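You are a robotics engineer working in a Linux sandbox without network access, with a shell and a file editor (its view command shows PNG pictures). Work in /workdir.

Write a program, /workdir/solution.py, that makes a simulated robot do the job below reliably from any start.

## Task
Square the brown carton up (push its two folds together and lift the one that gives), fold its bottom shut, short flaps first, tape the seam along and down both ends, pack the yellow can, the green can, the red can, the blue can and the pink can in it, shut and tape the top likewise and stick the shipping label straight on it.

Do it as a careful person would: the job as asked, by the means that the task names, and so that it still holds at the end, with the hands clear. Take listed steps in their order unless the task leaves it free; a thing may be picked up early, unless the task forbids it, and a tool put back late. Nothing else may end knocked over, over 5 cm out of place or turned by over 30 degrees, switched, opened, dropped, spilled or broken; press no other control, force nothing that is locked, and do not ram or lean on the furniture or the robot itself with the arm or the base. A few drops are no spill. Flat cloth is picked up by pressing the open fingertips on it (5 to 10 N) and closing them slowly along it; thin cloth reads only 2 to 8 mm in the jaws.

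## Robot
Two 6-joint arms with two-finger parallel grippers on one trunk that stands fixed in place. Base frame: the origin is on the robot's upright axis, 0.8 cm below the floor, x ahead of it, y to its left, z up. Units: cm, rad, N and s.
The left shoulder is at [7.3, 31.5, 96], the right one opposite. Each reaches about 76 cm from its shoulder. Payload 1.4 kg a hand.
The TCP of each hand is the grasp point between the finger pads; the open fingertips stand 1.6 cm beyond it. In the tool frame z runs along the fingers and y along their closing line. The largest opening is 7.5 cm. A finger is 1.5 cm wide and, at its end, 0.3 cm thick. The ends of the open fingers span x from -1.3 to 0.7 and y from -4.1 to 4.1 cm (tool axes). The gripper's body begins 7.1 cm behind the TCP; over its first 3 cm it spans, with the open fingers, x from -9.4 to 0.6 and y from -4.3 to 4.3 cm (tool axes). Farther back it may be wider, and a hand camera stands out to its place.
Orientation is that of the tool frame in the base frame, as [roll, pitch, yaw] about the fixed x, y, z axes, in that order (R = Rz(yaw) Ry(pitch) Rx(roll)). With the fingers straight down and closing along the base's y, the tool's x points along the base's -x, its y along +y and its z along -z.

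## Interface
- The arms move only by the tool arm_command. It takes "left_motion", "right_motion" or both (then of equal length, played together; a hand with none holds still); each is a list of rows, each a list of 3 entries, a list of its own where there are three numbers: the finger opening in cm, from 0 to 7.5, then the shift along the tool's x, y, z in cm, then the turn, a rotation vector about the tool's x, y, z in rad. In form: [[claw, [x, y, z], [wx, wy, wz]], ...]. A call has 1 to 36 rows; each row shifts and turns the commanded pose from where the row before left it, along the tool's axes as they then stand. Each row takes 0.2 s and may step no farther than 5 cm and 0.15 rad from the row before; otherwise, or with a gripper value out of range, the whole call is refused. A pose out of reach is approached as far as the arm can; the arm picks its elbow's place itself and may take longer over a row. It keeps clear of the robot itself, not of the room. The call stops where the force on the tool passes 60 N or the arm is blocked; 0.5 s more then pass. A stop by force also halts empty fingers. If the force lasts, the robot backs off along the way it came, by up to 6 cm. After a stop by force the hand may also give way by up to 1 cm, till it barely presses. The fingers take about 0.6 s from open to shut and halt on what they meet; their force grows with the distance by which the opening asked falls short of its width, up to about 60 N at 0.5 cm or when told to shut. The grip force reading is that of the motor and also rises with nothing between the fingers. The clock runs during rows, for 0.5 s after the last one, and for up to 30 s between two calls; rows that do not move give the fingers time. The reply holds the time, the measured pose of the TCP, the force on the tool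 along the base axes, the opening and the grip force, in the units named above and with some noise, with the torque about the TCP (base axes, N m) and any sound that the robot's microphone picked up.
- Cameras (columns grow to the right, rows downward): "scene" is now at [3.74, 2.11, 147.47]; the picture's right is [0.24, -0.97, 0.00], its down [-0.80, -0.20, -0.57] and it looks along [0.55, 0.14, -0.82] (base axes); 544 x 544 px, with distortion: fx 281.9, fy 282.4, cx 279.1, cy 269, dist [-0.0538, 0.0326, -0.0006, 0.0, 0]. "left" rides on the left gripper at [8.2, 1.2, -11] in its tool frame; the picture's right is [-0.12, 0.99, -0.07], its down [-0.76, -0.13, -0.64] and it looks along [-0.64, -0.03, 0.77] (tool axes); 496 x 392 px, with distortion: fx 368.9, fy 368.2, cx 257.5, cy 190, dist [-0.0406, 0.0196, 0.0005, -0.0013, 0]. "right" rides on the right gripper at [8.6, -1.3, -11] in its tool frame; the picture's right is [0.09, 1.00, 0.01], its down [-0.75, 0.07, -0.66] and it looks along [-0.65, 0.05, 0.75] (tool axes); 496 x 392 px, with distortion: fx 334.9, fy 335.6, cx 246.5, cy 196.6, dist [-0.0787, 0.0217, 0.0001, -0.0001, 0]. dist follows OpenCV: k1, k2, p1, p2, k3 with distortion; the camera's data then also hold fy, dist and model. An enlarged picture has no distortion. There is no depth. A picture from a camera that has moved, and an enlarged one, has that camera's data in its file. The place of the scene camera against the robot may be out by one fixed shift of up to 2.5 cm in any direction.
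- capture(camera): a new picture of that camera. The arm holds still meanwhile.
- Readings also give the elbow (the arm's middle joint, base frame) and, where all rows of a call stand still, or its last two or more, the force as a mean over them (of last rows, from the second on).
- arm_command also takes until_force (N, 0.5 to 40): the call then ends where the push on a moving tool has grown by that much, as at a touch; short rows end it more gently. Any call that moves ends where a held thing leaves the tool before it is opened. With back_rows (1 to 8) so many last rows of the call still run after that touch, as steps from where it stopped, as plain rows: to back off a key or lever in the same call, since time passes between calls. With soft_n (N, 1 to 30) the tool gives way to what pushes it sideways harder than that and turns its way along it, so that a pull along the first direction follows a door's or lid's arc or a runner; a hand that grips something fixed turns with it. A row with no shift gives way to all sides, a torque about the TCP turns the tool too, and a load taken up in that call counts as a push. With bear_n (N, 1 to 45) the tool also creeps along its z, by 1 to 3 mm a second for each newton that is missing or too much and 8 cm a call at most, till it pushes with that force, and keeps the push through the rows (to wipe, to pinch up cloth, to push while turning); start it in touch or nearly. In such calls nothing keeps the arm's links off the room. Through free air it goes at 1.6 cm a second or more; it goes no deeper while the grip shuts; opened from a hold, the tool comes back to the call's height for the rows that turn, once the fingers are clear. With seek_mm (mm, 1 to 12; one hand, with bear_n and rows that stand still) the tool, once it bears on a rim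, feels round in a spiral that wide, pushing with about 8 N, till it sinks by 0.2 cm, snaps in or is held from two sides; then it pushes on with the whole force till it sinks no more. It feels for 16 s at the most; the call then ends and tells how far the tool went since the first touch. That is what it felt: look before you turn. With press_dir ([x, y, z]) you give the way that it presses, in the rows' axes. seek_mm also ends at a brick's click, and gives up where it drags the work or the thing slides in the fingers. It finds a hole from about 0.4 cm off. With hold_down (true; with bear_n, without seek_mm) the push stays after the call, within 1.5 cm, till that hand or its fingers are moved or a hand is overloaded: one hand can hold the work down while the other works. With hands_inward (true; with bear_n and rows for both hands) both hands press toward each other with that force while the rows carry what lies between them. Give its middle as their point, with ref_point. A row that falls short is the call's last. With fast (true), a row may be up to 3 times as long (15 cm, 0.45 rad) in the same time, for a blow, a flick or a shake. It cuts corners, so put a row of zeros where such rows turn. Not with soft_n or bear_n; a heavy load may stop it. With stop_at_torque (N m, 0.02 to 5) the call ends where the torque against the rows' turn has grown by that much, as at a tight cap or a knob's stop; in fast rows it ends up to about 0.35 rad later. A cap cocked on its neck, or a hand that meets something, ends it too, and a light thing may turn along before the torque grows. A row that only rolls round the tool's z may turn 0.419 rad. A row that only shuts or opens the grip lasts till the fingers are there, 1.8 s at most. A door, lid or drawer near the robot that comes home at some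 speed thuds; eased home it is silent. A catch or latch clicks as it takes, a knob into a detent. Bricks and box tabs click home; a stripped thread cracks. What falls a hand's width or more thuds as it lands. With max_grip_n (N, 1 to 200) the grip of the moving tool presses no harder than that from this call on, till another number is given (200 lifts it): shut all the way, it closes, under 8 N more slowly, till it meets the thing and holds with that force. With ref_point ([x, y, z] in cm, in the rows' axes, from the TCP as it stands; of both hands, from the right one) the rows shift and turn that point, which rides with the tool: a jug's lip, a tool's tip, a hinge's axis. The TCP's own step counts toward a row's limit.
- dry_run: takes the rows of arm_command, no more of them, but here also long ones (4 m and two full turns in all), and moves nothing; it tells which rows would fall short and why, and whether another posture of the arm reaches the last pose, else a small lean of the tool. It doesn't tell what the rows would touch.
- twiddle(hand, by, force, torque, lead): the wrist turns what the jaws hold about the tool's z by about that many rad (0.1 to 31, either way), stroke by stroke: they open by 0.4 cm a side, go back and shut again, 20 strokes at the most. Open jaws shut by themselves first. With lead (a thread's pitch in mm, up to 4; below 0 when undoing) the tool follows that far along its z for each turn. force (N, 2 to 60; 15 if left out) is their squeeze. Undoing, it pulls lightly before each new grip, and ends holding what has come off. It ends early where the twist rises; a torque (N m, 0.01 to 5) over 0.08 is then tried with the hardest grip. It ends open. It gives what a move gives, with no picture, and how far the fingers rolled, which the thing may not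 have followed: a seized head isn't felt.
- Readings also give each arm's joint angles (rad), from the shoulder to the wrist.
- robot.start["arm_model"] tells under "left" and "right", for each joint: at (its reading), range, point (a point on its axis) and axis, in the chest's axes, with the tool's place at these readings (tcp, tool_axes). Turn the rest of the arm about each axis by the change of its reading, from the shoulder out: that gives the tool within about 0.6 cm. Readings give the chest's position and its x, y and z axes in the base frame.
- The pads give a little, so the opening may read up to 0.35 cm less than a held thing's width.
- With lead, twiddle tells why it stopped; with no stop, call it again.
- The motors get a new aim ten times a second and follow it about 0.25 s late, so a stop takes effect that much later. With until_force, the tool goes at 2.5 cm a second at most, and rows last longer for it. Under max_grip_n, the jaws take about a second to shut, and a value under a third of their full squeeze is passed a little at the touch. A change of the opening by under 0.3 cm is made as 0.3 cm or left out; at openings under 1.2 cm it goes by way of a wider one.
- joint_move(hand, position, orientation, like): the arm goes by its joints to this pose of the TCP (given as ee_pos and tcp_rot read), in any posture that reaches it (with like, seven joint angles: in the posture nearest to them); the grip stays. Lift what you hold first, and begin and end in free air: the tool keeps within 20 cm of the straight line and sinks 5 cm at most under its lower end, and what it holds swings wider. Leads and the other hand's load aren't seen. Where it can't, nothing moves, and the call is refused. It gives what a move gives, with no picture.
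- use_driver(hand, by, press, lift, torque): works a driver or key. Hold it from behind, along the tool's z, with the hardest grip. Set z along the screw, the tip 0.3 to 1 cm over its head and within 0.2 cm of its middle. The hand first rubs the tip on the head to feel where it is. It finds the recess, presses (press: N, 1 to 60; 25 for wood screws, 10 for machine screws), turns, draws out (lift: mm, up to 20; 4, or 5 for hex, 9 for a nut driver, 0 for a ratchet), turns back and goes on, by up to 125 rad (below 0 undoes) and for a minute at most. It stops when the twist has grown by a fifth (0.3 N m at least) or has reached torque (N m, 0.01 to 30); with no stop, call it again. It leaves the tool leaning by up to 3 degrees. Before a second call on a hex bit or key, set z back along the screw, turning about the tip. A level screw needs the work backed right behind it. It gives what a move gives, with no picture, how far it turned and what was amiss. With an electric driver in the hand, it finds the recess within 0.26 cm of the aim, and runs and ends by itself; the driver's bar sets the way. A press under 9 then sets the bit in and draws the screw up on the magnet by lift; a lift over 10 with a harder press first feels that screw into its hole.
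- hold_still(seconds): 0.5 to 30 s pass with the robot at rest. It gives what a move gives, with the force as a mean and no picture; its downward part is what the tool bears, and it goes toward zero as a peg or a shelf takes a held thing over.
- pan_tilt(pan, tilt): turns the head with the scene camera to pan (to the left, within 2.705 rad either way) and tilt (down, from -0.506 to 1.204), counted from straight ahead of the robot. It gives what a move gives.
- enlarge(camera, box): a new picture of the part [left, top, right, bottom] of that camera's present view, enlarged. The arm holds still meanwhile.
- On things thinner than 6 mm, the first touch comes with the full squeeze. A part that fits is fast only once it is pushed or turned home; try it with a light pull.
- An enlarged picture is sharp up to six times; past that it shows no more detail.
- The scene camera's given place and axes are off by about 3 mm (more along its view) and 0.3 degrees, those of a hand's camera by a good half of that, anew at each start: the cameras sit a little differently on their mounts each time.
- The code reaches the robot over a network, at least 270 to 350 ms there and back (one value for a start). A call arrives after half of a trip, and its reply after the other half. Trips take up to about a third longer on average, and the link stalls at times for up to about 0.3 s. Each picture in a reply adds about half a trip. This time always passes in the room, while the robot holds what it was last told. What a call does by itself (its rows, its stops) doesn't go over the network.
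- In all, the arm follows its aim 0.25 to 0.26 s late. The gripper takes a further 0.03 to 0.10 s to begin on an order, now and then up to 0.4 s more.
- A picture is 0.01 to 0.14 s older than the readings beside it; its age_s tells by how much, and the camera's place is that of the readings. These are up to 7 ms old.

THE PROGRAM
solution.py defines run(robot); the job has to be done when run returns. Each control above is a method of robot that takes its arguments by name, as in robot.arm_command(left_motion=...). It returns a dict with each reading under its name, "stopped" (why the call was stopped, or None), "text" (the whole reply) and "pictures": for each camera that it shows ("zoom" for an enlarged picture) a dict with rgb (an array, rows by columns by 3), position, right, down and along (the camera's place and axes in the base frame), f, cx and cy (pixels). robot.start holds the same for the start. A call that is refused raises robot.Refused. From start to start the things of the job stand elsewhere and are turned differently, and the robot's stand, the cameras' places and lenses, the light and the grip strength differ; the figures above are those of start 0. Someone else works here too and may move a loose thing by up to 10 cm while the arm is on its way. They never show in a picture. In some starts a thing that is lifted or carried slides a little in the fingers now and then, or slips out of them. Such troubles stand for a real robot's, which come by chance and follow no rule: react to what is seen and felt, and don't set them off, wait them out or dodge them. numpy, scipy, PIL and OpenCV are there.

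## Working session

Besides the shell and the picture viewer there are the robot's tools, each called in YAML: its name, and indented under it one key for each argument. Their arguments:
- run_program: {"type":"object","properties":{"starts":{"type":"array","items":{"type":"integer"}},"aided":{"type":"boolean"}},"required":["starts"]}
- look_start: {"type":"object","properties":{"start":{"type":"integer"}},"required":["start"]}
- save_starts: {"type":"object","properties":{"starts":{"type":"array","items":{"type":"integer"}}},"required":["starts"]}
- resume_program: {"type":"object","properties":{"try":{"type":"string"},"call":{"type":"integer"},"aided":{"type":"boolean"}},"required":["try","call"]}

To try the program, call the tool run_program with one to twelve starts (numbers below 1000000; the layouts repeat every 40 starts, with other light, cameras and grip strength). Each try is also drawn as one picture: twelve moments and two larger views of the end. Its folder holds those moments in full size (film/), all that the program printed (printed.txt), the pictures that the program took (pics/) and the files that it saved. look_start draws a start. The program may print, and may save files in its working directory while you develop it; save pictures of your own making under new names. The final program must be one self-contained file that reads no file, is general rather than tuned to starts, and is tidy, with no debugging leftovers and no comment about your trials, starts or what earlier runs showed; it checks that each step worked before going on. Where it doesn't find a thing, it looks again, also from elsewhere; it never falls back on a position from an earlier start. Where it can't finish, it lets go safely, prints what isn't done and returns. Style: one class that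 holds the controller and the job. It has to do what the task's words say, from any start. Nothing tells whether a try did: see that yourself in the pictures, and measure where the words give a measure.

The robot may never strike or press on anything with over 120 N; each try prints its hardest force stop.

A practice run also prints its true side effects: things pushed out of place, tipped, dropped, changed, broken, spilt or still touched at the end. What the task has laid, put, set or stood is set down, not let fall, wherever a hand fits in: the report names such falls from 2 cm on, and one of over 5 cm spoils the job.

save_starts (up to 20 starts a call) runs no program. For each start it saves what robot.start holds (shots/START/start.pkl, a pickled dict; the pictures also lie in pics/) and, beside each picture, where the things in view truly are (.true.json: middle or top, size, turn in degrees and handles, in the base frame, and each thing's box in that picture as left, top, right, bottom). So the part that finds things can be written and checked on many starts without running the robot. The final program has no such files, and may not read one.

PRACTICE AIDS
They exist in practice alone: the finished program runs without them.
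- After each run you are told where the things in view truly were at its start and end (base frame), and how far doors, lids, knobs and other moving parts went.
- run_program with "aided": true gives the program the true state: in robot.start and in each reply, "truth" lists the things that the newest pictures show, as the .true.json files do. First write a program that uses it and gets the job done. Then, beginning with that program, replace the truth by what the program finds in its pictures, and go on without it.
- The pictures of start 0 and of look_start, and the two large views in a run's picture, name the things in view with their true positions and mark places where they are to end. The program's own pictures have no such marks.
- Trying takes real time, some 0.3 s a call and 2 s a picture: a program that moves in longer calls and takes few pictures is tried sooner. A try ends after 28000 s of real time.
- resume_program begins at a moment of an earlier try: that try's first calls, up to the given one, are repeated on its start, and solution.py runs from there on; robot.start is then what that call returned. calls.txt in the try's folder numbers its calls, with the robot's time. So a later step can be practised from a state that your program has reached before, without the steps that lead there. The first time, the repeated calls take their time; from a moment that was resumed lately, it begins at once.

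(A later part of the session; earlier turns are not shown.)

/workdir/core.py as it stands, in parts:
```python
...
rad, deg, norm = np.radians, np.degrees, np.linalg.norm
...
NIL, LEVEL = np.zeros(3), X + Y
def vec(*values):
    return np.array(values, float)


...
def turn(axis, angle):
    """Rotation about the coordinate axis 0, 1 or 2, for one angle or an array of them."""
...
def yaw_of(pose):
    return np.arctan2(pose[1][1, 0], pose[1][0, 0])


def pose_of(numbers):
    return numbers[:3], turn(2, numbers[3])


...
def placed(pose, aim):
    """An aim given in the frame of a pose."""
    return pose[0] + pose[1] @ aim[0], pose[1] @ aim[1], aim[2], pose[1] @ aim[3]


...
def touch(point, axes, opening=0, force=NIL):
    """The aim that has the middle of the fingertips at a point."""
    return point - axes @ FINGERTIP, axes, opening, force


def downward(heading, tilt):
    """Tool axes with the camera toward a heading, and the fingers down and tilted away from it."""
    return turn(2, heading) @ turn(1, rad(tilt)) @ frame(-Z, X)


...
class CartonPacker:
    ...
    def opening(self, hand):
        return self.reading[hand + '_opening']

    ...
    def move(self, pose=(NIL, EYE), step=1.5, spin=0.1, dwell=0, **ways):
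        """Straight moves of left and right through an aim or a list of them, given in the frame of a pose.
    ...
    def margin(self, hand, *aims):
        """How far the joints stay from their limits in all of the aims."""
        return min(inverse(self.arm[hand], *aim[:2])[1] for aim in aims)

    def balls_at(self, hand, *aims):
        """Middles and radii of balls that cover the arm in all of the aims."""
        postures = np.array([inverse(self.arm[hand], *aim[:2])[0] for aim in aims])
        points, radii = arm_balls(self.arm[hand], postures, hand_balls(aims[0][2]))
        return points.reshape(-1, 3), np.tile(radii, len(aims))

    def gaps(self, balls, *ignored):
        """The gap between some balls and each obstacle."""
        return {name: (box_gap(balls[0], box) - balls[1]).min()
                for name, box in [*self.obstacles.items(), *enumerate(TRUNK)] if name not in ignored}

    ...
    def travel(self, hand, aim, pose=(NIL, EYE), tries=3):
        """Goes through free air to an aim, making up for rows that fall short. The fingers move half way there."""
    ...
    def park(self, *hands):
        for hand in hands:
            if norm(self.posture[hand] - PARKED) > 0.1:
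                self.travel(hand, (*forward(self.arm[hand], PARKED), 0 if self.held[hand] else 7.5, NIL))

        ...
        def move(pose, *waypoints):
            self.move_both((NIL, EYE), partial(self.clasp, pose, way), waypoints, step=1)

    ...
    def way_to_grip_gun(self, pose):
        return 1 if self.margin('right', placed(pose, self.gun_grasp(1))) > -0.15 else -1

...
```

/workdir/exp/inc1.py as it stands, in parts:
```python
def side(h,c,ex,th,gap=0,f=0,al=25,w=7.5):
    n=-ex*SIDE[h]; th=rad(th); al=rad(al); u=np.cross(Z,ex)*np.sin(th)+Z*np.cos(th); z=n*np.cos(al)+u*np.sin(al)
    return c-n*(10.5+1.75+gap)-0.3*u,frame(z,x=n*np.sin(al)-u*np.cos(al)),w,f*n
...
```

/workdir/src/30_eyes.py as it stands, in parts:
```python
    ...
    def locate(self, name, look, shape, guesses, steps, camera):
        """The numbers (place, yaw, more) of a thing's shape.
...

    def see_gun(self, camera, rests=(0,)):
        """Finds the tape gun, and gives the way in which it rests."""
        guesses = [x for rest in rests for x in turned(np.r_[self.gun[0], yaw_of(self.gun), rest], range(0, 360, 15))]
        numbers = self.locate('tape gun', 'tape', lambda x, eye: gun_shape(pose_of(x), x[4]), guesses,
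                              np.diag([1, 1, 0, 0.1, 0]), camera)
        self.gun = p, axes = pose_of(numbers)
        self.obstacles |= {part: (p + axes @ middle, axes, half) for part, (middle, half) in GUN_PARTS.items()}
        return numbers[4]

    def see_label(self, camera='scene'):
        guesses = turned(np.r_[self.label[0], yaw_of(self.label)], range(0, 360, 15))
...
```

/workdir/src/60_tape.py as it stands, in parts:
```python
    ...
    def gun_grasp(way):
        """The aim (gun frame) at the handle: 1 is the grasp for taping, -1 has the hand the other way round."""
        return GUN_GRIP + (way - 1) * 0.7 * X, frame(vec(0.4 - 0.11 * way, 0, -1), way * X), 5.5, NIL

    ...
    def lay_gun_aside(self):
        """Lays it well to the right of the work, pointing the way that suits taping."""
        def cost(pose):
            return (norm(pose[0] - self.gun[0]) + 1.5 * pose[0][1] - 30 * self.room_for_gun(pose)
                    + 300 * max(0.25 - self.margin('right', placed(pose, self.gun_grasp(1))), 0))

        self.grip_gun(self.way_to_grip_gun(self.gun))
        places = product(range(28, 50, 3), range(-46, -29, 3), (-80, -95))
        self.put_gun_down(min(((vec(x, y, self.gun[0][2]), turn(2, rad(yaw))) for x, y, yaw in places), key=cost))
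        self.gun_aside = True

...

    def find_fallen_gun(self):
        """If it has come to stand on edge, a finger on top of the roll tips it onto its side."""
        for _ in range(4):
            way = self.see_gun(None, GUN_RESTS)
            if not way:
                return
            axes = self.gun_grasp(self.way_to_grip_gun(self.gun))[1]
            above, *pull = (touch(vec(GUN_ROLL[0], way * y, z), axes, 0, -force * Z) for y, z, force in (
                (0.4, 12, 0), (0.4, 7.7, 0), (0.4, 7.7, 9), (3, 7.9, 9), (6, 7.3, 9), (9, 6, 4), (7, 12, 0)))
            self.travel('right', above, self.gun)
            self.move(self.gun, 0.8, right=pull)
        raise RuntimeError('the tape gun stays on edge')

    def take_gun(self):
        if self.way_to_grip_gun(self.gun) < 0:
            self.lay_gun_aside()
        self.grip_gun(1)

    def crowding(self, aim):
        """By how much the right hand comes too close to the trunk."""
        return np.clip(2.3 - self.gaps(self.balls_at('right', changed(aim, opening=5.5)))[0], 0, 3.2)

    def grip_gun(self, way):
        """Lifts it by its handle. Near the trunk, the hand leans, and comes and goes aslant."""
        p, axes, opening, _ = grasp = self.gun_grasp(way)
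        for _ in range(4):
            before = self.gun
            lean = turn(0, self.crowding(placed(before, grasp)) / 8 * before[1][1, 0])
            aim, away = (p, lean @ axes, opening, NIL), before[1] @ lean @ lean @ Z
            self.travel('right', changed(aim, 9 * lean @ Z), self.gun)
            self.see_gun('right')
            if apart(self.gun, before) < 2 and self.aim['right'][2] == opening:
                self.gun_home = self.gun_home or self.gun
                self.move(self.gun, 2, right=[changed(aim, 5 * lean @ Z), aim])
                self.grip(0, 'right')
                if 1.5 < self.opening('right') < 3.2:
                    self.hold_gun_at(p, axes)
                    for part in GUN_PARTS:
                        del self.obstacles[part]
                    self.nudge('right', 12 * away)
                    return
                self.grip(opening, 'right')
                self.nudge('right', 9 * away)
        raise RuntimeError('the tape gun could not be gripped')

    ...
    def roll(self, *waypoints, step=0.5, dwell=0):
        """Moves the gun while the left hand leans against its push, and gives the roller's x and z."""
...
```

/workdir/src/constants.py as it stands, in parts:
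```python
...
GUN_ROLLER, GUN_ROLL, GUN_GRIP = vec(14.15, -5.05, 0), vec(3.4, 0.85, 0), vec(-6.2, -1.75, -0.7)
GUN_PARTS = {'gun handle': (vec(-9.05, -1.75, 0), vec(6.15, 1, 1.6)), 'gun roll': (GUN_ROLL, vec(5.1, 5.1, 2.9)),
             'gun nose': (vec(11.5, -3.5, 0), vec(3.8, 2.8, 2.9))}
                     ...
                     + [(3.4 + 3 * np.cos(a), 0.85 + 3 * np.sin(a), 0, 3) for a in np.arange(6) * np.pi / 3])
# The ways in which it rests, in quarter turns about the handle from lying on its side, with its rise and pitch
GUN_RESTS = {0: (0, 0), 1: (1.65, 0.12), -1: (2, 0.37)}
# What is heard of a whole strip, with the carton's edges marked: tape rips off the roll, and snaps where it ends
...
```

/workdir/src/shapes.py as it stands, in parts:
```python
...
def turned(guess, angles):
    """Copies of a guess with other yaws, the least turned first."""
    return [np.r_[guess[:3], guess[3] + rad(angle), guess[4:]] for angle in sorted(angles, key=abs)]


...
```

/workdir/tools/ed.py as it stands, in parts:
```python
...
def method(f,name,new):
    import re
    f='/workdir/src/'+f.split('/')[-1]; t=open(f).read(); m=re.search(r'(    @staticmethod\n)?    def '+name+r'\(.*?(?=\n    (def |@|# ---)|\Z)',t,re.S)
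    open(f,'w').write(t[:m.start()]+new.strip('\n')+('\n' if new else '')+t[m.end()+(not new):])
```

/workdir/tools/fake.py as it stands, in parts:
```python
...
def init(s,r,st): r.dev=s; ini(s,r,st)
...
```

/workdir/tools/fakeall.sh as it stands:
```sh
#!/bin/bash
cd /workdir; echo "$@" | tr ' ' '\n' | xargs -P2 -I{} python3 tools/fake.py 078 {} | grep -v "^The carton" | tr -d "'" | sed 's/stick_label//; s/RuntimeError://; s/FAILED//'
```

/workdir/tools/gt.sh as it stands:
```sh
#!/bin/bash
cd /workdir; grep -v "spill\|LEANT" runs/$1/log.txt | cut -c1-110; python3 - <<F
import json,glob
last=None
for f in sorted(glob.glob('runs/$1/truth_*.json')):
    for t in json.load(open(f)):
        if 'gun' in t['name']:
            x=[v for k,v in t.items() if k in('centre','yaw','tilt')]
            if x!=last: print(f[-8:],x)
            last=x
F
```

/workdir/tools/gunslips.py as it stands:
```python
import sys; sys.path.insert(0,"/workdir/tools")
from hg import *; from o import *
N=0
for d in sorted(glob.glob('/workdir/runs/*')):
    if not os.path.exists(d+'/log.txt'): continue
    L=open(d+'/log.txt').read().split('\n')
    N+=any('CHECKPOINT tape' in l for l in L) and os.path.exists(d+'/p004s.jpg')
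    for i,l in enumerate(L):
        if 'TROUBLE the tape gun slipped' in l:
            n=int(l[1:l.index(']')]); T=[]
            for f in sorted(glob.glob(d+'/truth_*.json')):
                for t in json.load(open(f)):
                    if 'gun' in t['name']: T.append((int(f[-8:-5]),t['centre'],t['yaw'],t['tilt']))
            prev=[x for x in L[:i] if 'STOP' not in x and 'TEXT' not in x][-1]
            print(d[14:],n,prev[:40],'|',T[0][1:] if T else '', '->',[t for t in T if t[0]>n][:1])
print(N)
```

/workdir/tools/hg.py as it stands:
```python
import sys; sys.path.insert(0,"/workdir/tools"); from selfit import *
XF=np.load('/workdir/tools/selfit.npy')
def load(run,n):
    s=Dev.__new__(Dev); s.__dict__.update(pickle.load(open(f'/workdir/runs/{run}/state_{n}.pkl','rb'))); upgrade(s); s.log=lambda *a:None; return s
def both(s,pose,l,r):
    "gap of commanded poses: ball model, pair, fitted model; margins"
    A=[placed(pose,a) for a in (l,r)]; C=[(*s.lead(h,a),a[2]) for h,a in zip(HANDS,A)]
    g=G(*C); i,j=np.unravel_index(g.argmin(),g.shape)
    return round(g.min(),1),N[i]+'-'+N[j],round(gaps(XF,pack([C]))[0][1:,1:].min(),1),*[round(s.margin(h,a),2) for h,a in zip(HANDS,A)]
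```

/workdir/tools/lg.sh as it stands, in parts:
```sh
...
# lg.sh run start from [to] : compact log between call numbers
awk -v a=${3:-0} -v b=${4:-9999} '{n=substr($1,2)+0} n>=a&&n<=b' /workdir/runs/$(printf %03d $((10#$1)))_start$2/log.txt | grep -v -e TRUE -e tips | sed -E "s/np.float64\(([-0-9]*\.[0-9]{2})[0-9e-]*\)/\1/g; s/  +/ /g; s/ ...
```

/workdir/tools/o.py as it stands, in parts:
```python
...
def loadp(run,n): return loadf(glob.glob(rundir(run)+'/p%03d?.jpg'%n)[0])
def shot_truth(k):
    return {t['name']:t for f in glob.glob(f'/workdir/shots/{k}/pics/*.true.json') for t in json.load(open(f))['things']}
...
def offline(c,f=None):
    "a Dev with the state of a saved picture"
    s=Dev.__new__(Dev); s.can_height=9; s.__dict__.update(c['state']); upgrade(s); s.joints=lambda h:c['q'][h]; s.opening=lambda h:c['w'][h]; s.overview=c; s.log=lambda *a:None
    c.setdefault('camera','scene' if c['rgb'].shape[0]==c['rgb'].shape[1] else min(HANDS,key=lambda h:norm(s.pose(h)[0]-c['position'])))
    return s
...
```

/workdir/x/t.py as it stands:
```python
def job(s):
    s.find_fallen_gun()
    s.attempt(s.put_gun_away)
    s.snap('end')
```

```bash
cd /workdir && tools/gt.sh 137_start401 | head -70; cat runs/137_start401/calls.txt | tail -42 | cut -c1-200
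```

```text
[292] SEARCH tape gun
[294] see tape gun [ 28.7 -34.7  77.4 -71.    1. ] 0.88 off [ 0.5 -0.  -1.5 -0.1]
[296] SEARCH tape gun
[299] see tape gun [ 25.2 -34.7  77.4 -64.    0. ] 0.86 off [ 0.6  0.1  0.1 -0.7]
[299] CHECKPOINT put_gun_away  t 606.2
[301] see tape gun [ 25.1 -35.   77.4 -64.    0. ] 0.92 off [ 0.5 -0.2  0.1 -0.5]
[302] TEXT right hand out of reach, approached as far as the arm can: row 3 (row 3: the arm would meet the rob
[303] TROUBLE a move failed: out of reach
[311] SEARCH carton
[313] see carton [ 41.3  -0.2  93.  -12.   88.   76.   42.   95.  103. ] 0.98 T 
[314] see carton [ 41.2  -0.2  93.  -12.   88.   76.   42.   95.  100. ] 0.98 T 
[314] CHECKPOINT put_gun_away  t 634.4
[316] see tape gun [ 25.1 -35.   77.4 -64.    0. ] 0.92 off [ 0.5 -0.2  0.1 -0.7]
[317] TEXT right hand out of reach, approached as far as the arm can: row 3 (row 3: the arm would meet the rob
[318] TROUBLE a move failed: out of reach
[326] SEARCH carton
[328] see carton [ 41.3  -0.2  93.  -12.   88.   77.   42.   94.  100. ] 0.98 T 
[329] see carton [ 41.3  -0.2  93.  -12.   87.   75.   42.   94.  100. ] 0.98 T 
[329] CHECKPOINT put_gun_away  t 661.1
[331] see tape gun [ 25.1 -35.   77.4 -64.    0. ] 0.92 off [ 0.5 -0.2  0.1 -0.7]
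[332] TEXT right hand out of reach, approached as far as the arm can: row 2 (row 2: the arm would meet the rob
[333] TROUBLE a move failed: out of reach
[333] FAILED s.attempt(s.put_gun_away) | return step(*arguments) | self.take_gun() | self.grip_gun(1) | self.m
[333] CHECKPOINT end t 672.4
293.json [[28.2, -34.7, 78.9], -71.0, 90]
298.json [[24.6, -34.8, 77.3], -63.0, 0]
292 585.0 s enlarge
293 585.5 s capture
294 586.1 s enlarge
295 594.3 s arm_command
296 601.2 s arm_command
297 606.2 s arm_command
298 606.5 s capture
299 607.1 s enlarge
300 615.8 s arm_command
301 616.1 s capture
302 617.9 s arm_command
303 619.0 s joint_move
304 620.1 s arm_command
305 621.6 s arm_command
306 622.7 s arm_command
307 623.8 s joint_move
308 625.4 s arm_command
309 627.9 s arm_command
310 629.0 s joint_move
311 634.4 s arm_command
312 634.8 s capture
313 635.3 s enlarge
314 636.7 s enlarge
315 642.9 s arm_command
316 643.2 s capture
317 645.0 s arm_command
318 646.1 s joint_move
319 647.1 s arm_command
320 648.6 s arm_command
321 649.6 s arm_command
322 650.7 s joint_move
323 652.1 s arm_command
324 654.6 s arm_command
325 655.6 s joint_move
326 661.1 s arm_command
327 661.4 s capture
328 661.9 s enlarge
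329 663.3 s enlarge
330 669.4 s arm_command
331 669.8 s capture
332 671.4 s arm_command
333 672.4 s joint_move
```

```bash
cd /workdir && cat src/init.py && grep -n "gun_aside\|gun_shape\|gun_home" src/*.py | cut -c1-170 && grep -n "def save" -A22 src/dev.py && grep -n "def locate" -A28 src/30_eyes.py; cat tools/b.py | head -50
```

```text
        self.overview = self.white = self.table_outline = self.bench = self.gun_home = None
        self.table, self.cans, self.can_radius, self.can_height, self.packed = 0, {}, 2.65, 9, []
        self.carton, self.gun, self.label = ((height * Z, turn(2, -np.pi / 2)) for height in (0, 2.9, FEEDER[2]))
        self.fold_height, self.turning_force, self.gun_aside = 0.3, 3.5, False
        self.stance, self.shear, self.flaps, self.sounds = 'lying', 2, np.zeros(4), ''
src/30_eyes.py:193:        numbers = self.locate('tape gun', 'tape', lambda x, eye: gun_shape(pose_of(x), x[4]), guesses,
src/50_square.py:35:            if min(self.gaps(self.squaring_zone(place))[part] for part in GUN_PARTS) < 0.3 and not self.gun_aside:
src/50_square.py:36:                self.lay_gun_aside()
src/60_tape.py:17:    def lay_gun_aside(self):
src/60_tape.py:26:        self.gun_aside = True
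src/60_tape.py:30:        p, axes = home = self.gun_home or self.gun
src/60_tape.py:40:        self.put_gun_down(self.gun if self.gun_aside else self.gun_home)
src/60_tape.py:57:            self.lay_gun_aside()
src/60_tape.py:74:                self.gun_home = self.gun_home or self.gun
src/60_tape.py:96:            return gun_shape(placed(self.pose('right'), (*undone((p, turn(1, x[3]) @ axes)), 0, NIL)))[:4]
src/60_tape.py:117:        if apart(self.gun, self.gun_home) < 1.3:
src/60_tape.py:118:            self.gun_home = None
src/dev.py:13:        if state and 'gun_aside' not in state: s.gun_aside=bool(s.gun_home)
src/init.py:1:        self.overview = self.white = self.table_outline = self.bench = self.gun_home = None
src/init.py:4:        self.fold_height, self.turning_force, self.gun_aside = 0.3, 3.5, False
src/shapes.py:55:def gun_shape(pose, rest=0):
24:    def save(s,tag=''):
25-        s.dump(f'state_{s.n}',{k:v for k,v in s.__dict__.items() if k not in('robot','reading','misses','last_match')}|({'overview':s.overview|{'rgb':cv2.imencode('.jpg',s.overview['rgb'],[1,97])[1]}} if hasattr(s,'overview') else {})|{'reading':{k:v for k,v in s.reading.items() if k!='pictures'}}); s.log('CHECKPOINT',tag,'t',s.reading['t'])
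26-    def call(s,name,**kw):
27-        s.n+=1; r=super().call(name,**kw)
28-        if getattr(s,'leant',0)>8: s.log('LEANT',s.leant)
29-        s.leant=0
30-        if r.get('stopped'): s.log('STOP',r['stopped'])
31-        for l in r['text'].split('\n'):
32-            if l and not l.startswith(('t:','left_','right_','chest','head','left joints','right joints','stopped','taken','stops so far')) and 'times; it has' not in l and set(l[7:].split(', '))!={'rip'}: s.log('TEXT',l)
33-        if r.get('truth') and r.get('pictures'): json.dump(r['truth'],open(f'truth_{s.n:03d}.json','w'))
34-        return r
35-    def play(s,paths):
36-        n=getattr(s,'trace',0); L=len(next(iter(paths.values())))
37-        if not n or not any(a[3].any() for p in paths.values() for a in p): return super().play(paths)
38-        text=''
39-        for i in range(0,L,n):
40-            text+=super().play({h:p[i:i+n] for h,p in paths.items()}); s.show('tr',list(paths)); s.snap('tr',s.carton[0],20)
41-        return text
42-    def lead(s,h,aim):
43-        m=inverse(s.arm[h],*s.within_reach(h,aim)[:2])
44-        if m[1]<0 and getattr(s,'warned',0)!=s.n: s.warned=s.n; s.log('UNREACHABLE',h,aim[0],*m)
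45-        return super().lead(h,aim)
46-    def picture(s,camera='scene',at=None,half=None):
101:    def locate(self, name, look, shape, guesses, steps, camera):
102-        """The numbers (place, yaw, more) of a thing's shape.
103-
104-        It is looked for round the first guess, if a camera is named; then all over the table, in all the guesses.
105-        """
106-        def extent(x):
107-            points = np.vstack([part[0] for part in shape(x, NIL)])
108-            return points.mean(0), norm(points - points.mean(0), axis=1).max()
109-
110-        def fitted(picture, starts, reach):
111-            """What is nearer is left out, and so is the gun, whose colours are those of the carton and of a can."""
112-            far = norm(starts[0][:3] - picture['position'])
113-            hiding = [box for key, box in others.items()
114-                      if key in GUN_PARTS or norm(box[0] - picture['position']) < far]
115-            return self.match(picture, shape, starts, reach, steps, hiding)
116-
117-        def found_at(spot, view):
118-            picture = self.picture(at=spot, half=size + 5) if view['camera'] == 'scene' else view
119-            x, borne_out = fitted(picture, [np.r_[x[:3] + spot - extent(x)[0], x[3:]] for x in guesses], 7.5)
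120-            self.seen(name, x, borne_out); self.log('spill', self.spill(picture, shape(x, picture['position']), look))  #DEV
121-            return x, borne_out - self.spill(picture, shape(x, picture['position']), look)
122-
123-        others = {key: box for key, box in self.obstacles.items() if key.split()[0] not in name.split() + ['table']}
124-        middle, size = extent(guesses[0])
125-        if camera:
126-            picture = self.picture(camera, middle if camera == 'scene' else None, size + 4)
127-            numbers, share = fitted(picture, guesses[:1], 10)
128-            self.seen(name, numbers, share)  #DEV
129-            if share > {'card': 0.15, 'tape': 0.45, 'black': 0.45}.get(look, 0.22):
#!/usr/bin/env python3
# b.py x/file.py [run call] -> dev build ; b.py final -> clean build.  Always writes core.py (dev classes) for offline use
import sys,base64,glob,re,os
os.chdir('/workdir'); rd=lambda f:open(f).read() if os.path.exists(f) else ''
code=''.join(rd(f) for f in sorted(glob.glob('src/[0-9]*.py')))
for k in ('CONSTANTS','HELPERS','SHAPES','INIT'): code=code.replace('#'+k+'\n',rd(f'src/{k.lower()}.py'))
open('core.py','w').write(code+rd('src/dev.py'))
if len(sys.argv)<2: sys.exit()
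if sys.argv[1]=='final': code=re.sub(r'^.*#DEV\n','',code,flags=re.M)
else:
    st='STATE=None\n'
    if len(sys.argv)>2:
        d=glob.glob('runs/'+sys.argv[2]+('' if 'start' in sys.argv[2] else '*'))[0]
        import zlib
        st='import zlib\nSTATE=pickle.loads(zlib.decompress(base64.b64decode(%r)))\n'%base64.b64encode(zlib.compress(open(f'{d}/state_{sys.argv[3]}.pkl','rb').read())).decode()
    src=re.sub(r'^#include (\S+)$',lambda m:rd(m.group(1)),rd(sys.argv[1]),flags=re.M)
    code+=rd('src/dev.py')+st+src+'\nrun=guarded(job)\n'
compile(code,'s','exec'); open('solution.py','w').write(code)
```

```bash
cd /workdir && python3 - <<'E'
import sys; sys.path.insert(0,'tools'); from ed import *
sub('src/constants.py','''# The ways in which it rests, in quarter turns about the handle from lying on its side, with its rise and pitch
GUN_RESTS = {0: (0, 0), 1: (1.65, 0.12), -1: (2, 0.37)}''','''# The ways in which it rests, in quarter turns about the handle from lying on its side, with its shift and pitch
GUN_RESTS = {0: (NIL, 0), 1: (vec(0, -1.75, 1.65), 0.12), -1: (vec(0, -1.75, 2), 0.37)}''')
sub('src/shapes.py','''def gun_shape(pose, rest=0):
    rise, pitch = GUN_RESTS[rest]
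    pose = pose[0] + rise * Z, pose[1] @ turn(1, -pitch) @ turn(0, rest * np.pi / 2)
''','''def gun_resting(pose, rest):
    """The gun's frame, from the one it would have if it lay on its side."""
    shift, pitch = GUN_RESTS[rest]
    return pose[0] + pose[1] @ shift, pose[1] @ turn(1, -pitch) @ turn(0, rest * np.pi / 2)


def gun_shape(pose):
''')
method('src/30_eyes.py','see_gun','''    def see_gun(self, camera, fallen=False):
        rests = sorted(GUN_RESTS, key=lambda rest: rest != self.gun_rest) if fallen or self.gun_rest else [0]
        guesses = [x for rest in rests for x in turned(np.r_[self.gun[0], yaw_of(self.gun), rest], range(0, 360, 15))]
        numbers = self.locate('tape gun', 'tape', lambda x, eye: gun_shape(gun_resting(pose_of(x), x[4])), guesses,
                              np.diag([1, 1, 0, 0.1, 0]), camera)
        self.gun, self.gun_rest = pose_of(numbers), numbers[4]
        p, axes = gun_resting(self.gun, self.gun_rest)
        self.obstacles |= {part: (p + axes @ middle, axes, half) for part, (middle, half) in GUN_PARTS.items()}
''')
sub('src/init.py','self.fold_height, self.turning_force, self.gun_aside = 0.3, 3.5, False','self.fold_height, self.turning_force, self.gun_aside, self.gun_rest = 0.3, 3.5, False, 0')
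sub('src/dev.py',"        if state and 'gun_aside' not in state: s.gun_aside=bool(s.gun_home)\n","        if state and 'gun_aside' not in state: s.gun_aside=bool(s.gun_home)\n        if state and 'gun_rest' not in state: s.gun_rest=0\n")
method('src/60_tape.py','find_fallen_gun','''    def find_fallen_gun(self):
        self.see_gun(None, fallen=True)
        for _ in range(3):
            if self.gun_rest:
                self.lay_gun_aside()
                self.tip_gun_over()
        if self.gun_rest:
            raise RuntimeError('the tape gun stays on edge')

    def tip_gun_over(self):
        """From standing on edge back onto its side, with a finger on top of the roll."""
        above, *pull = (touch(vec(GUN_ROLL[0], GUN_GRIP[1] + self.gun_rest * y, z), self.gun_grasp(1)[1], 0, -force * Z)
                        for y, z, force in ((0.4, 12, 0), (0.4, 7.7, 0), (0.4, 7.7, 9), (3, 7.9, 9), (6, 7.3, 9),
                                            (9, 6, 4), (7, 12, 0)))
        self.travel('right', above, self.gun)
        self.move(self.gun, 0.8, right=pull)
        self.park('right')
        self.see_gun(None)
''')
sub('src/60_tape.py',"places = product(range(28, 50, 3),","places = product(range(34 if self.gun_rest > 0 else 28, 50, 3),","if 1.5 < self.opening('right') < 3.2:","if 1.5 < self.opening('right') < 3.6:")
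E
sed -n 129,150p src/30_eyes.py; grep -n "gun_shape(\|see_gun(" tools/*.py x/*.py | cut -c1-120 | head; python3 tools/b.py x/t.py 134_start401 292
```

```text
            if share > {'card': 0.15, 'tape': 0.45, 'black': 0.45}.get(look, 0.22):
                return numbers
            if name == 'carton':
                raise RuntimeError('the carton is not where it was')
        self.log('SEARCH', name)  #DEV
        finds = [(None, 0)]
        for view in self.views():
            spots = [spot for spot in self.spots(view, look, middle[2], size)
                     if all(box_gap(vec(*spot[:2], box[0][2]), box) > 0 for box in others.values())]
            finds += [found_at(spot, view) for spot in spots[:3]]
            numbers, share = max(finds, key=lambda find: find[1])
            if share > 0.35:
                break
        if share < 0.2:
            raise RuntimeError(f'the {name} is not to be seen')
        return numbers

    def see_carton(self, camera='scene', any_height=False, any_flaps=False):
        """Finds the carton's pose and shear, and gives the angles that its flaps seem to have."""
        def shape(x, eye):
            p, axes = pose_of(x)
            if not lying:
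tools/gunfit.py:13:            try: s.see_gun('right')
tools/gunrest.py:9:        shape=lambda x, eye: gun_shape(pose_of(x),x[4])
tools/shares.py:27:        if 'gun' in name: parts,looks=gun_shape(pose_of(x)),('tape','red')
tools/tg.py:18:    x,sh=s.match(c,lambda x,e:gun_shape(pose_of(x)),[g+(1,1,0,.1)],np.diag([1,1,0,.1])); E['gun'].append(
tools/tg.py:26:            g=np.r_[s.gun[0]+off,yaw_of(s.gun)]; x,sh=s.match(c,lambda x,e:gun_shape(pose_of(x)),around(g
```

resume_program:
  try: "134_start401"
  call: 292
  aided: true

```text
start 401: the program ran to its end; ended at 695 s after 53 calls; force stops 0; side effects: none; picture: runs/138_start401/film.png
truly, at the start (base frame, cm): brown carton middle [36.1, 5.3, 74.5], turned -75.0 degrees; yellow can middle [44.6, 42.0, 78.8], turned 10.0 degrees; brown carton inside top [31.3, 4.0, 82.2], turned -75.0 degrees; green can middle [54.4, 36.8, 78.8], turned 45.0 degrees; red can middle [36.0, 34.3, 78.8], turned -176.0 degrees; blue can middle [57.5, 14.4, 78.8], turned 140.0 degrees; pink can middle [21.4, 27.6, 78.8], turned -117.0 degrees; shipping label middle [55.8, -27.5, 81.9], turned -105.0 degrees; brown carton front bottom flap middle [27.0, 2.9, 74.5], turned to 0.0 degrees (shut 90.0, open 0.0); brown carton left bottom flap middle [26.6, 5.9, 75.2], turned to 0.0 degrees (shut 90.0, open 0.0); brown carton back bottom flap middle [30.9, -11.6, 75.5], turned to 0.0 degrees (shut 90.0, open 0.0); brown carton left wall middle [35.3, 8.2, 75.2], turned to 2.0 degrees (shut 90.0, open 0.0); brown carton back wall middle [39.9, -9.2, 75.5], turned to 178.0 degrees (shut 90.0, open 0.0); brown carton left top flap middle [44.0, 10.5, 75.2], turned to 0.0 degrees (shut 90.0, open 0.0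); brown carton front top flap middle [45.1, 7.7, 74.5], turned to 0.0 degrees (shut 90.0, open 0.0); brown carton back top flap middle [49.0, -6.8, 75.5], turned to 0.0 degrees (shut 90.0, open 0.0)
truly, at the end (base frame, cm): brown carton middle [39.0, -7.7, 87.5], turned -12.0 degrees; yellow can middle [44.6, 42.0, 78.8], turned 10.0 degrees; brown carton inside top [40.6, -0.2, 92.5], turned -12.0 degrees; green can middle [49.4, 52.1, 78.8], turned 65.0 degrees; red can middle [29.5, 39.7, 78.8], turned 164.0 degrees; blue can middle [39.5, 51.7, 78.8], turned 114.0 degrees; pink can middle [21.4, 27.6, 78.8], turned -117.0 degrees; shipping label middle [55.8, -27.5, 81.9], turned -105.0 degrees; red tape gun middle [27.0, -42.4, 77.3], turned -73.0 degrees; brown carton front top flap middle [39.0, -7.7, 78.1], turned to 1.0 degrees (shut 90.0, open 0.0); label feeder middle [58.3, -28.1, 78.1], turned -105.0 degrees; brown carton left top flap middle [30.4, 2.0, 78.5], turned to -1.2 degrees (shut 90.0, open 0.0); brown carton front bottom flap middle [39.8, -4.0, 93.1], turned to 90.4 degrees (shut 90.0, open 0.0); brown carton left wall middle [30.5, 2.0, 87.5], turned to 87.4 degrees (shut 90.0, open 0.0); brown carton left bottom flap middle [34.1, 1.0, 92.5], turned to 93.2 degrees (shut 90.0, open 0.0)
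truly, parts that move: brown carton front bottom flap turns from 90 (shut) to 0 (open) degrees: 0 at the start, 0 to 90.4 on the way, 90.4 at the end; brown carton left bottom flap turns from 90 (shut) to 0 (open) degrees: 0 at the start, 0 to 93.2 on the way, 93.2 at the end; brown carton back bottom flap turns from 90 (shut) to 0 (open) degrees: 0 at the start, 0 to 90.4 on the way, 90.4 at the end; brown carton left wall turns from 90 (shut) to 0 (open) degrees: 2 at the start, 2 to 87.4 on the way, 87.4 at the end; brown carton back wall turns from 90 (shut) to 0 (open) degrees: 178 at the start, 92.6 to 178 on the way, 92.6 at the end; brown carton left top flap turns from 90 (shut) to 0 (open) degrees: 0 at the start, -1.2 to 0 on the way, -1.2 at the end; brown carton front top flap turns from 90 (shut) to 0 (open) degrees: 0 at the start, 0 to 1 on the way, 1 at the end; brown carton back top flap turns from 90 (shut) to 0 (open) degrees: 0 at the start, 0 to 0 on the way, 0 at the end
Trying again: a move failed: out of reach.
Trying again: a move failed: out of reach.
```

```bash
cd /workdir && tools/gt.sh 138_start401 | head -70; grep "TEXT" runs/138_start401/log.txt | head -2 | cut -c1-400; grep "see tape gun" runs/134_start401/log.txt | head -3
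```

```text
[292] SEARCH tape gun
[294] see tape gun [ 30.5 -34.3  77.4 -71.    1. ] 0.89 off [ 2.3  0.4 -1.5 -0.1]
[296] see tape gun [ 30.2 -34.5  77.4 -72.    1. ] 0.92 off [ 2.   0.2 -1.5 -0.8]
[306] see tape gun [ 33.7 -43.3  77.4 -80.    1. ] 0.92 off [ 2.1  0.1 -1.5 -0.8]
[309] SEARCH tape gun
[311] see tape gun [ 27.6 -42.4  77.3 -73.    0. ] 0.9 off [ 0.6  0.  -0.   0.4]
[311] CHECKPOINT put_gun_away  t 627.7
[313] see tape gun [ 27.5 -42.6  77.3 -73.    0. ] 0.94 off [ 0.5 -0.2 -0.   0.4]
[314] TEXT right hand out of reach, approached as far as the arm can: row 6 (row 6: the arm would meet the rob
[315] TROUBLE a move failed: out of reach
[323] SEARCH carton
[325] see carton [ 41.3  -0.2  93.  -12.   88.   76.   42.   95.  103. ] 0.98 T 
[326] see carton [ 41.2  -0.2  93.  -12.   88.   76.   42.   95.  100. ] 0.98 T 
[326] CHECKPOINT put_gun_away  t 656.1
[328] see tape gun [ 27.4 -42.6  77.3 -73.    0. ] 0.95 off [ 0.4 -0.2 -0.   0.3]
[329] TEXT right hand out of reach, approached as far as the arm can: row 6 (row 6: the arm would meet the rob
[330] TROUBLE a move failed: out of reach
[338] SEARCH carton
[340] see carton [ 41.3  -0.2  93.  -12.   88.   76.   42.   95.  100. ] 0.98 T 
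[341] see carton [ 41.3  -0.2  93.  -12.   88.   76.   42.   95.  100. ] 0.98 T 
[341] CHECKPOINT put_gun_away  t 683.3
[343] see tape gun [ 27.4 -42.6  77.3 -73.    0. ] 0.94 off [ 0.4 -0.2 -0.   0.1]
[344] TEXT right hand out of reach, approached as far as the arm can: row 5 (row 5: the arm would meet the rob
[345] TROUBLE a move failed: out of reach
[345] FAILED s.attempt(s.put_gun_away) | return step(*arguments) | self.take_gun() | self.grip_gun(1) | self.m
[345] CHECKPOINT end t 695.1
293.json [[28.2, -34.7, 78.9], -71.0, 90]
306.json [[31.6, -43.4, 78.9], -79.0, 90]
310.json [[27.0, -42.4, 77.3], -73.0, 0]
[314] TEXT right hand out of reach, approached as far as the arm can: row 6 (row 6: the arm would meet the robot's body; short by 1.2 cm and 0.0 rad)
[329] TEXT right hand out of reach, approached as far as the arm can: row 6 (row 6: the arm would meet the robot's body; short by 0.7 cm and 0.0 rad)
[85] see tape gun [ 35.2 -33.8  77.4 -69. ] 0.9 off [ 0.5  0.1  0.1 -0.2]
[86] see tape gun [ 76.7   9.7  77.4 -45. ] 0.0 off [42.  43.6  0.1 24. ]
[240] see tape gun [ 35.2 -34.2  77.3 -69. ] 0.98 off [ 0.5 -0.3 -0.   0.2]
```

```bash
cd /workdir && python3 tools/gunslips.py 2>&1 | cut -c1-200 | tail -30; grep -n "^TRUNK" -A4 src/00_head.py; grep -n "def hand_balls" -A14 src/00_head.py
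```

```text
107_start259 458 [455] see tape gun [ 25.8 -38.1  77.3 -8 | ([24.7, -37.5, 77.2], -88.0, 0) -> [(468, [22.2, -35.1, 77.2], -84.0, 0)]
114_start296 246 [243] see tape gun [ 48.7 -33.9  77.8 -7 | ([49.7, -25.0, 77.7], -112.0, 0) -> [(257, [45.6, -30.9, 77.7], -75.0, 0)]
114_start296 572 [569] see tape gun [ 43.8 -31.1  77.8 -7 | ([49.7, -25.0, 77.7], -112.0, 0) -> [(582, [43.6, -31.4, 77.7], -74.0, 0)]
127_start327 236 [233] see tape gun [ 48.7 -33.8  76.2 -9 | ([48.3, -24.7, 76.1], -114.0, 0) -> [(246, [45.4, -32.6, 76.1], -94.0, 0)]
131_start385 237 [234] see tape gun [ 41.1 -35.2  76.3 -8 | ([41.8, -35.1, 76.2], -93.0, 0) -> [(247, [38.5, -33.3, 76.2], -83.0, 0)]
134_start401 279 [277] sounds rip rip rip edge rip rip ri | ([34.7, -33.9, 77.3], -69.0, 0) -> [(289, [28.2, -34.7, 78.9], -71.0, 90)]
134_start408 506 [504] sounds rip rip rip rip edge rip ri | ([34.5, -33.8, 77.7], -88.0, 0) -> [(516, [35.2, -34.8, 77.7], -103.0, 0)]
123
43:TRUNK = [(vec(0, 0, 83.2), EYE, vec(16.7, 45, 4.7)), (vec(5, 30, 90), EYE, vec(5, 5, 8)),
44-         (vec(5, -30, 90), EYE, vec(5, 5, 8)), (vec(-5, 0, 115), EYE, vec(4, 4, 35)),
45-         (vec(2, 0, 150), EYE, vec(7, 7, 7))]
46-#CONSTANTS
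47-
121:def hand_balls(opening):
122-    """Balls (x, y, z, radius) in the tool frame that cover the gripper and its camera."""
123-    w = opening / 2
124-    half = np.array([(-0.3, w + 0.1, 0.8, 0.9), (-1, w + 0.2, -1.5, 1.5), (-1.8, w + 0.4, -4.3, 2.3),
125-                     (-5, w + 0.6, -6, 2), (-1.7, 2, -9, 2.9), (-7, 2, -9, 2.9)])
126-    middle = [(-4.4, 0, -13, 3.5), (-4.4, 0, -17, 4.5), (8.6, 0, -11.7, 2.5), (3.5, 0, -11.5, 1.6)]
127-    return np.vstack([middle, half, half * vec(1, -1, 1, 1)])
128-
129-
130-def arm_balls(arm, postures, balls):
131-    """Middles and radii of balls that cover the arm and the given balls on its tool."""
132-    _, fore, (_, wrist), (neck, _), tool = links(arm, postures)
133-    parts = (fore, FOREARM_BALLS), ((neck, wrist), WRIST_BALLS), (tool, balls)
134-    middles = [p[:, None] + np.einsum('nij,kj->nki', axes, part[:, :3]) for (p, axes), part in parts]
135-    return np.hstack(middles), np.concatenate([part[:, 3] for _, part in parts])
```

```bash
cd /workdir && cat tools/fa.sh; sed -n 1,25p tools/fa.py 2>/dev/null | cut -c1-220; cat tools/o.py | cut -c1-200 | head -40
```

```text
#!/bin/bash
cd /workdir; tools/fakeall.sh "$@" | sed 's/,\? \?fold_first_top_long_flap:hands: -0.[0-9]*//' | grep -v "^[0-9]* {} \[\]\|^Trying\|^Stopped" | cut -c1-240 | head -16
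import sys,glob,os; sys.path.insert(0,'/workdir'); os.environ['OMP_NUM_THREADS']='1'
from core import *
def rundir(r=None): return sorted(glob.glob('/workdir/runs/*'),key=os.path.getmtime)[-1] if r is None else glob.glob('/workdir/runs/'+str(r).zfill(3)+('' if 'start' in str(r) else '_*'))[0]
def loadf(f):
    c=pickle.load(open(f[:-4]+'.pkl','rb')); c['rgb']=cv2.imread(f)[...,::-1].copy(); t=os.path.dirname(f)+'/truth_'+os.path.basename(f)[1:-5]+'.json'
    c['truth']={a['name']:a for a in json.load(open(t))} if os.path.exists(t) else {}; return c
def loadp(run,n): return loadf(glob.glob(rundir(run)+'/p%03d?.jpg'%n)[0])
def shot_truth(k):
    return {t['name']:t for f in glob.glob(f'/workdir/shots/{k}/pics/*.true.json') for t in json.load(open(f))['things']}
def draw(im,c,P,col=(0,255,255),r=1):
    for u in project(c,np.array(P)).reshape(-1,2): cv2.circle(im,(int(u[0]*8),int(u[1]*8)),r*8,col,-1,cv2.LINE_AA,3)
def sheet(ims,cols,size=None,f='/tmp/m.jpg'):
    ims=[cv2.resize(i,size,interpolation=cv2.INTER_AREA) for i in ims] if size else list(ims); ims+=[ims[0]*0]*(-len(ims)%cols)
    cv2.imwrite(f,np.vstack([np.hstack(ims[i:i+cols]) for i in range(0,len(ims),cols)]))
def offline(c,f=None):
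    "a Dev with the state of a saved picture"
    s=Dev.__new__(Dev); s.can_height=9; s.__dict__.update(c['state']); upgrade(s); s.joints=lambda h:c['q'][h]; s.opening=lambda h:c['w'][h]; s.overview=c; s.log=lambda *a:None
    c.setdefault('camera','scene' if c['rgb'].shape[0]==c['rgb'].shape[1] else min(HANDS,key=lambda h:norm(s.pose(h)[0]-c['position'])))
    return s
def overlay(s,text=''):
    c,canvas,clear,_=s.last_match; im=np.clip(c['rgb'][...,::-1]*1.3,0,255).astype(np.uint8); k=cv2.resize(canvas,im.shape[1::-1],interpolation=0)
    im[cv2.resize(clear,im.shape[1::-1],interpolation=0)==0,0]=120
    im[:-1,:-1][(k[1:,:-1]!=k[:-1,:-1])|(k[:-1,1:]!=k[:-1,:-1])]=(0,255,0); cv2.putText(im,text,(5,30),0,1,(0,255,255),2); return im
def lognums(d,key): return [int(l[1:l.index(']')]) for l in open(d+'/log.txt') if key in l]
def cshape(s):
    def shape(x,eye):
        p,axes=pose_of(x)
        if s.stance!='lying': return carton_shape((p, axes), p[2] - s.table, x[4], x[5:], eye, 'red' not in s.obstacles)
        rim = turn(1, -rad(x[4])) @ X * WIDTH / 2 + vec(0, -HEIGHT / 2, BOARD / 2)
        return carton_shape((p + axes @ rim, axes @ turn(0, np.pi / 2)), HEIGHT + FLAP, x[4], x[5:], eye)
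    return shape
```

```bash
cd /workdir && cat > /tmp/c.py <<'E'
import sys; sys.path.insert(0,"/workdir/tools"); from hg import *; from o import *
s=offline(loadp(138,313))
def cr(x,y,yaw,z=77.3):
    pose=(vec(x,y,z),turn(2,rad(yaw))); w=s.way_to_grip_gun(pose)
    aim=placed(pose,s.gun_grasp(w))
    return w, round(2.3-s.gaps(s.balls_at('right',aim))[0],1)
for p in [(27.5,-42.6,-73),(25.1,-35,-64),(24.7,-37.5,-88),(25.8,-38.1,-88),(22.2,-35.1,-84),(28,-40,-80),(30.2,-34.5,-72)]: print(p,cr(*p))
out=[]
for k in range(40):
    t=shot_truth(k); g=[v for n,v in t.items() if 'gun' in n]
    if g:
        g=g[0]; c=g.get('centre') or g.get('middle'); yaw=g.get('yaw',g.get('turn'))
        r=cr(c[0],c[1],yaw,c[2])
        if r[1]>-4: out.append((k,c[:2],yaw,r))
for o in out: print(o)
for x,y,z in [(20,-36,80),(22.5,-36,80),(25,-44,80),(28,-30,80),(22,-36,85),(30,-36,85),(50,-30,85)]:
    print((x,y,z),[(h,round(s.margin('right',a:=touch(vec(x,y,z),downward(rad(h),t))),2),round(s.gaps(s.balls_at('right',a))[0],1)) for h,t in ((-60,0),(-90,0),(-100,0),(-110,0))])
E
python3 /tmp/c.py | sed 's/np.float64//g'
```

```text
(27.5, -42.6, -73) (1, (2.5))
(25.1, -35, -64) (1, (6.9))
(24.7, -37.5, -88) (1, (1.8))
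(25.8, -38.1, -88) (1, (0.7))
(22.2, -35.1, -84) (1, (5.2))
(28, -40, -80) (1, (0.3))
(30.2, -34.5, -72) (1, (0.0))
(5, [31.1, -38.6], -80.0, (1, (-2.8)))
(10, [28.9, -35.2], -87.0, (1, (-2.1)))
(19, [24.7, -37.5], -88.0, (1, (1.8)))
(32, [27.1, -35.8], -102.0, (1, (-2.9)))
(34, [31.6, -36.8], -67.0, (1, (-0.2)))
(20, -36, 80) [(-60, (-0.23), (-1.7)), (-90, (0.27), (0.1)), (-100, (0.3), (0.3)), (-110, (0.32), (0.5))]
(22.5, -36, 80) [(-60, (-0.2), (-0.1)), (-90, (0.35), (1.8)), (-100, (0.38), (2.0)), (-110, (0.41), (2.3))]
(25, -44, 80) [(-60, (-0.59), (1.2)), (-90, (0.01), (4.0)), (-100, (0.2), (4.3)), (-110, (0.38), (4.6))]
(28, -30, 80) [(-60, (0.15), (3.7)), (-90, (0.57), (6.8)), (-100, (0.59), (7.1)), (-110, (0.62), (7.5))]
(22, -36, 85) [(-60, (-0.2), (2.7)), (-90, (0.38), (3.4)), (-100, (0.5), (3.7)), (-110, (0.52), (4.0))]
(30, -36, 85) [(-60, (-0.14), (8.3)), (-90, (0.42), (10.8)), (-100, (0.59), (11.0)), (-110, (0.69), (11.4))]
(50, -30, 85) [(-60, (0.05), (24.8)), (-90, (0.42), (23.9)), (-100, (0.39), (23.5)), (-110, (0.37), (23.2))]
```

```bash
cd /workdir && python3 - <<'E'
import sys,re; sys.path.insert(0,'tools'); from ed import *
sub('src/60_tape.py',"places = product(range(34 if self.gun_rest > 0 else 28, 50, 3),","places = product(range(28, 50, 3),","if 1.5 < self.opening('right') < 3.6:","if 1.5 < self.opening('right') < 3.2:")
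sub('src/constants.py','''with its shift and pitch
GUN_RESTS = {0: (NIL, 0), 1: (vec(0, -1.75, 1.65), 0.12), -1: (vec(0, -1.75, 2), 0.37)}''','''with its rise and pitch
GUN_RESTS = {0: (0, 0), 1: (1.65, 0.12), -1: (2, 0.37)}''')
sub('src/shapes.py','''    shift, pitch = GUN_RESTS[rest]
    return pose[0] + pose[1] @ shift,''','''    rise, pitch = GUN_RESTS[rest]
    return pose[0] + rise * Z,''')
method('src/30_eyes.py','see_gun','''    def see_gun(self, camera, rests=(0,)):
        """Finds the tape gun, and gives the way in which it rests."""
        guesses = [x for rest in rests for x in turned(np.r_[self.gun[0], yaw_of(self.gun), rest], range(0, 360, 15))]
        numbers = self.locate('tape gun', 'tape', lambda x, eye: gun_shape(gun_resting(pose_of(x), x[4])), guesses,
                              np.diag([1, 1, 0, 0.1, 0]), camera)
        self.gun = pose_of(numbers)
        p, axes = gun_resting(self.gun, numbers[4])
        self.obstacles |= {part: (p + axes @ middle, axes, half) for part, (middle, half) in GUN_PARTS.items()}
        return numbers[4]
''')
sub('src/init.py','self.fold_height, self.turning_force, self.gun_aside, self.gun_rest = 0.3, 3.5, False, 0','self.fold_height, self.turning_force, self.gun_aside = 0.3, 3.5, False')
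sub('src/dev.py',"        if state and 'gun_rest' not in state: s.gun_rest=0\n","")
method('src/60_tape.py','find_fallen_gun','''    def find_fallen_gun(self):
        """Tips it over if it stands on edge, and draws it out if it lies too close to the trunk to be gripped."""
        for _ in range(5):
            rest = self.see_gun(None, GUN_RESTS)
            if rest:
                self.stroke_gun(vec(3.4, 0.4 * rest, 7.7), rest * self.gun[1][:, 1], 1.7)
            elif self.crowding(placed(self.gun, self.gun_grasp(self.way_to_grip_gun(self.gun)))) > 1.9:
                self.stroke_gun(vec(0.5, 0, 2.4), X, 0)
            else:
                return
        raise RuntimeError('the tape gun lies out of reach')
''')
method('src/60_tape.py','tip_gun_over','''    def stroke_gun(self, spot, way, sink):
        """The right hand presses on a spot (gun frame) and takes it along, sinking toward the end."""
        spot = self.gun[0] + self.gun[1] @ spot
        above, *stroke = (touch(spot + far * way + up * Z, downward(rad(-110), 0), 0, force * (0.2 * way - Z))
                          for far, up, force in ((0, 6, 0), (0, 0, 0), (0, 0, 9), (6, 0, 9), (8, -sink, 6), (7, 6, 0)))
        self.travel('right', above)
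        self.move(step=0.8, right=stroke)
        self.park('right')
''')
E
python3 tools/b.py x/t.py 134_start401 292
```

```text
(no output)
```

resume_program:
  try: "134_start401"
  call: 292
  aided: true

```text
start 401: the program ran to its end; ended at 675 s after 30 calls; force stops 0; side effects: none; picture: runs/139_start401/film.png
truly, at the start (base frame, cm): brown carton middle [36.1, 5.3, 74.5], turned -75.0 degrees; yellow can middle [44.6, 42.0, 78.8], turned 10.0 degrees; brown carton inside top [31.3, 4.0, 82.2], turned -75.0 degrees; green can middle [54.4, 36.8, 78.8], turned 45.0 degrees; red can middle [36.0, 34.3, 78.8], turned -176.0 degrees; blue can middle [57.5, 14.4, 78.8], turned 140.0 degrees; pink can middle [21.4, 27.6, 78.8], turned -117.0 degrees; shipping label middle [55.8, -27.5, 81.9], turned -105.0 degrees; brown carton front bottom flap middle [27.0, 2.9, 74.5], turned to 0.0 degrees (shut 90.0, open 0.0); brown carton left bottom flap middle [26.6, 5.9, 75.2], turned to 0.0 degrees (shut 90.0, open 0.0); brown carton back bottom flap middle [30.9, -11.6, 75.5], turned to 0.0 degrees (shut 90.0, open 0.0); brown carton left wall middle [35.3, 8.2, 75.2], turned to 2.0 degrees (shut 90.0, open 0.0); brown carton back wall middle [39.9, -9.2, 75.5], turned to 178.0 degrees (shut 90.0, open 0.0); brown carton left top flap middle [44.0, 10.5, 75.2], turned to 0.0 degrees (shut 90.0, open 0.0); brown carton front top flap middle [45.1, 7.7, 74.5], turned to 0.0 degrees (shut 90.0, open 0.0); brown carton back top flap middle [49.0, -6.8, 75.5], turned to 0.0 degrees (shut 90.0, open 0.0)
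truly, at the end (base frame, cm): brown carton middle [39.0, -7.7, 87.5], turned -12.0 degrees; yellow can middle [44.6, 42.0, 78.8], turned 10.0 degrees; brown carton inside top [40.6, -0.2, 92.5], turned -12.0 degrees; green can middle [49.4, 52.1, 78.8], turned 65.0 degrees; red can middle [29.5, 39.7, 78.8], turned 164.0 degrees; blue can middle [39.5, 51.7, 78.8], turned 114.0 degrees; pink can middle [21.4, 27.6, 78.8], turned -117.0 degrees; shipping label middle [55.8, -27.5, 81.9], turned -105.0 degrees; red tape gun middle [34.4, -34.6, 77.3], turned -69.0 degrees; brown carton front top flap middle [39.0, -7.7, 78.1], turned to 1.0 degrees (shut 90.0, open 0.0); brown carton front bottom flap middle [39.8, -4.0, 93.1], turned to 90.4 degrees (shut 90.0, open 0.0); label feeder middle [58.3, -28.1, 78.1], turned -105.0 degrees; brown carton left bottom flap middle [34.1, 1.0, 92.5], turned to 93.2 degrees (shut 90.0, open 0.0); brown carton left wall middle [30.5, 2.0, 87.5], turned to 87.4 degrees (shut 90.0, open 0.0); brown carton left top flap middle [30.4, 2.0, 78.5], turned to -1.2 degrees (shut 90.0, open 0.0); brown carton right bottom flap middle [47.7, -1.6, 92.4], turned to 93.9 degrees (shut 90.0, open 0.0)
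truly, parts that move: brown carton front bottom flap turns from 90 (shut) to 0 (open) degrees: 0 at the start, 0 to 90.4 on the way, 90.4 at the end; brown carton left bottom flap turns from 90 (shut) to 0 (open) degrees: 0 at the start, 0 to 93.2 on the way, 93.2 at the end; brown carton back bottom flap turns from 90 (shut) to 0 (open) degrees: 0 at the start, 0 to 90.4 on the way, 90.4 at the end; brown carton left wall turns from 90 (shut) to 0 (open) degrees: 2 at the start, 2 to 87.4 on the way, 87.4 at the end; brown carton back wall turns from 90 (shut) to 0 (open) degrees: 178 at the start, 92.6 to 178 on the way, 92.6 at the end; brown carton left top flap turns from 90 (shut) to 0 (open) degrees: 0 at the start, -1.2 to 0 on the way, -1.2 at the end; brown carton front top flap turns from 90 (shut) to 0 (open) degrees: 0 at the start, 0 to 1 on the way, 1 at the end; brown carton back top flap turns from 90 (shut) to 0 (open) degrees: 0 at the start, 0 to 0 on the way, 0 at the end
```

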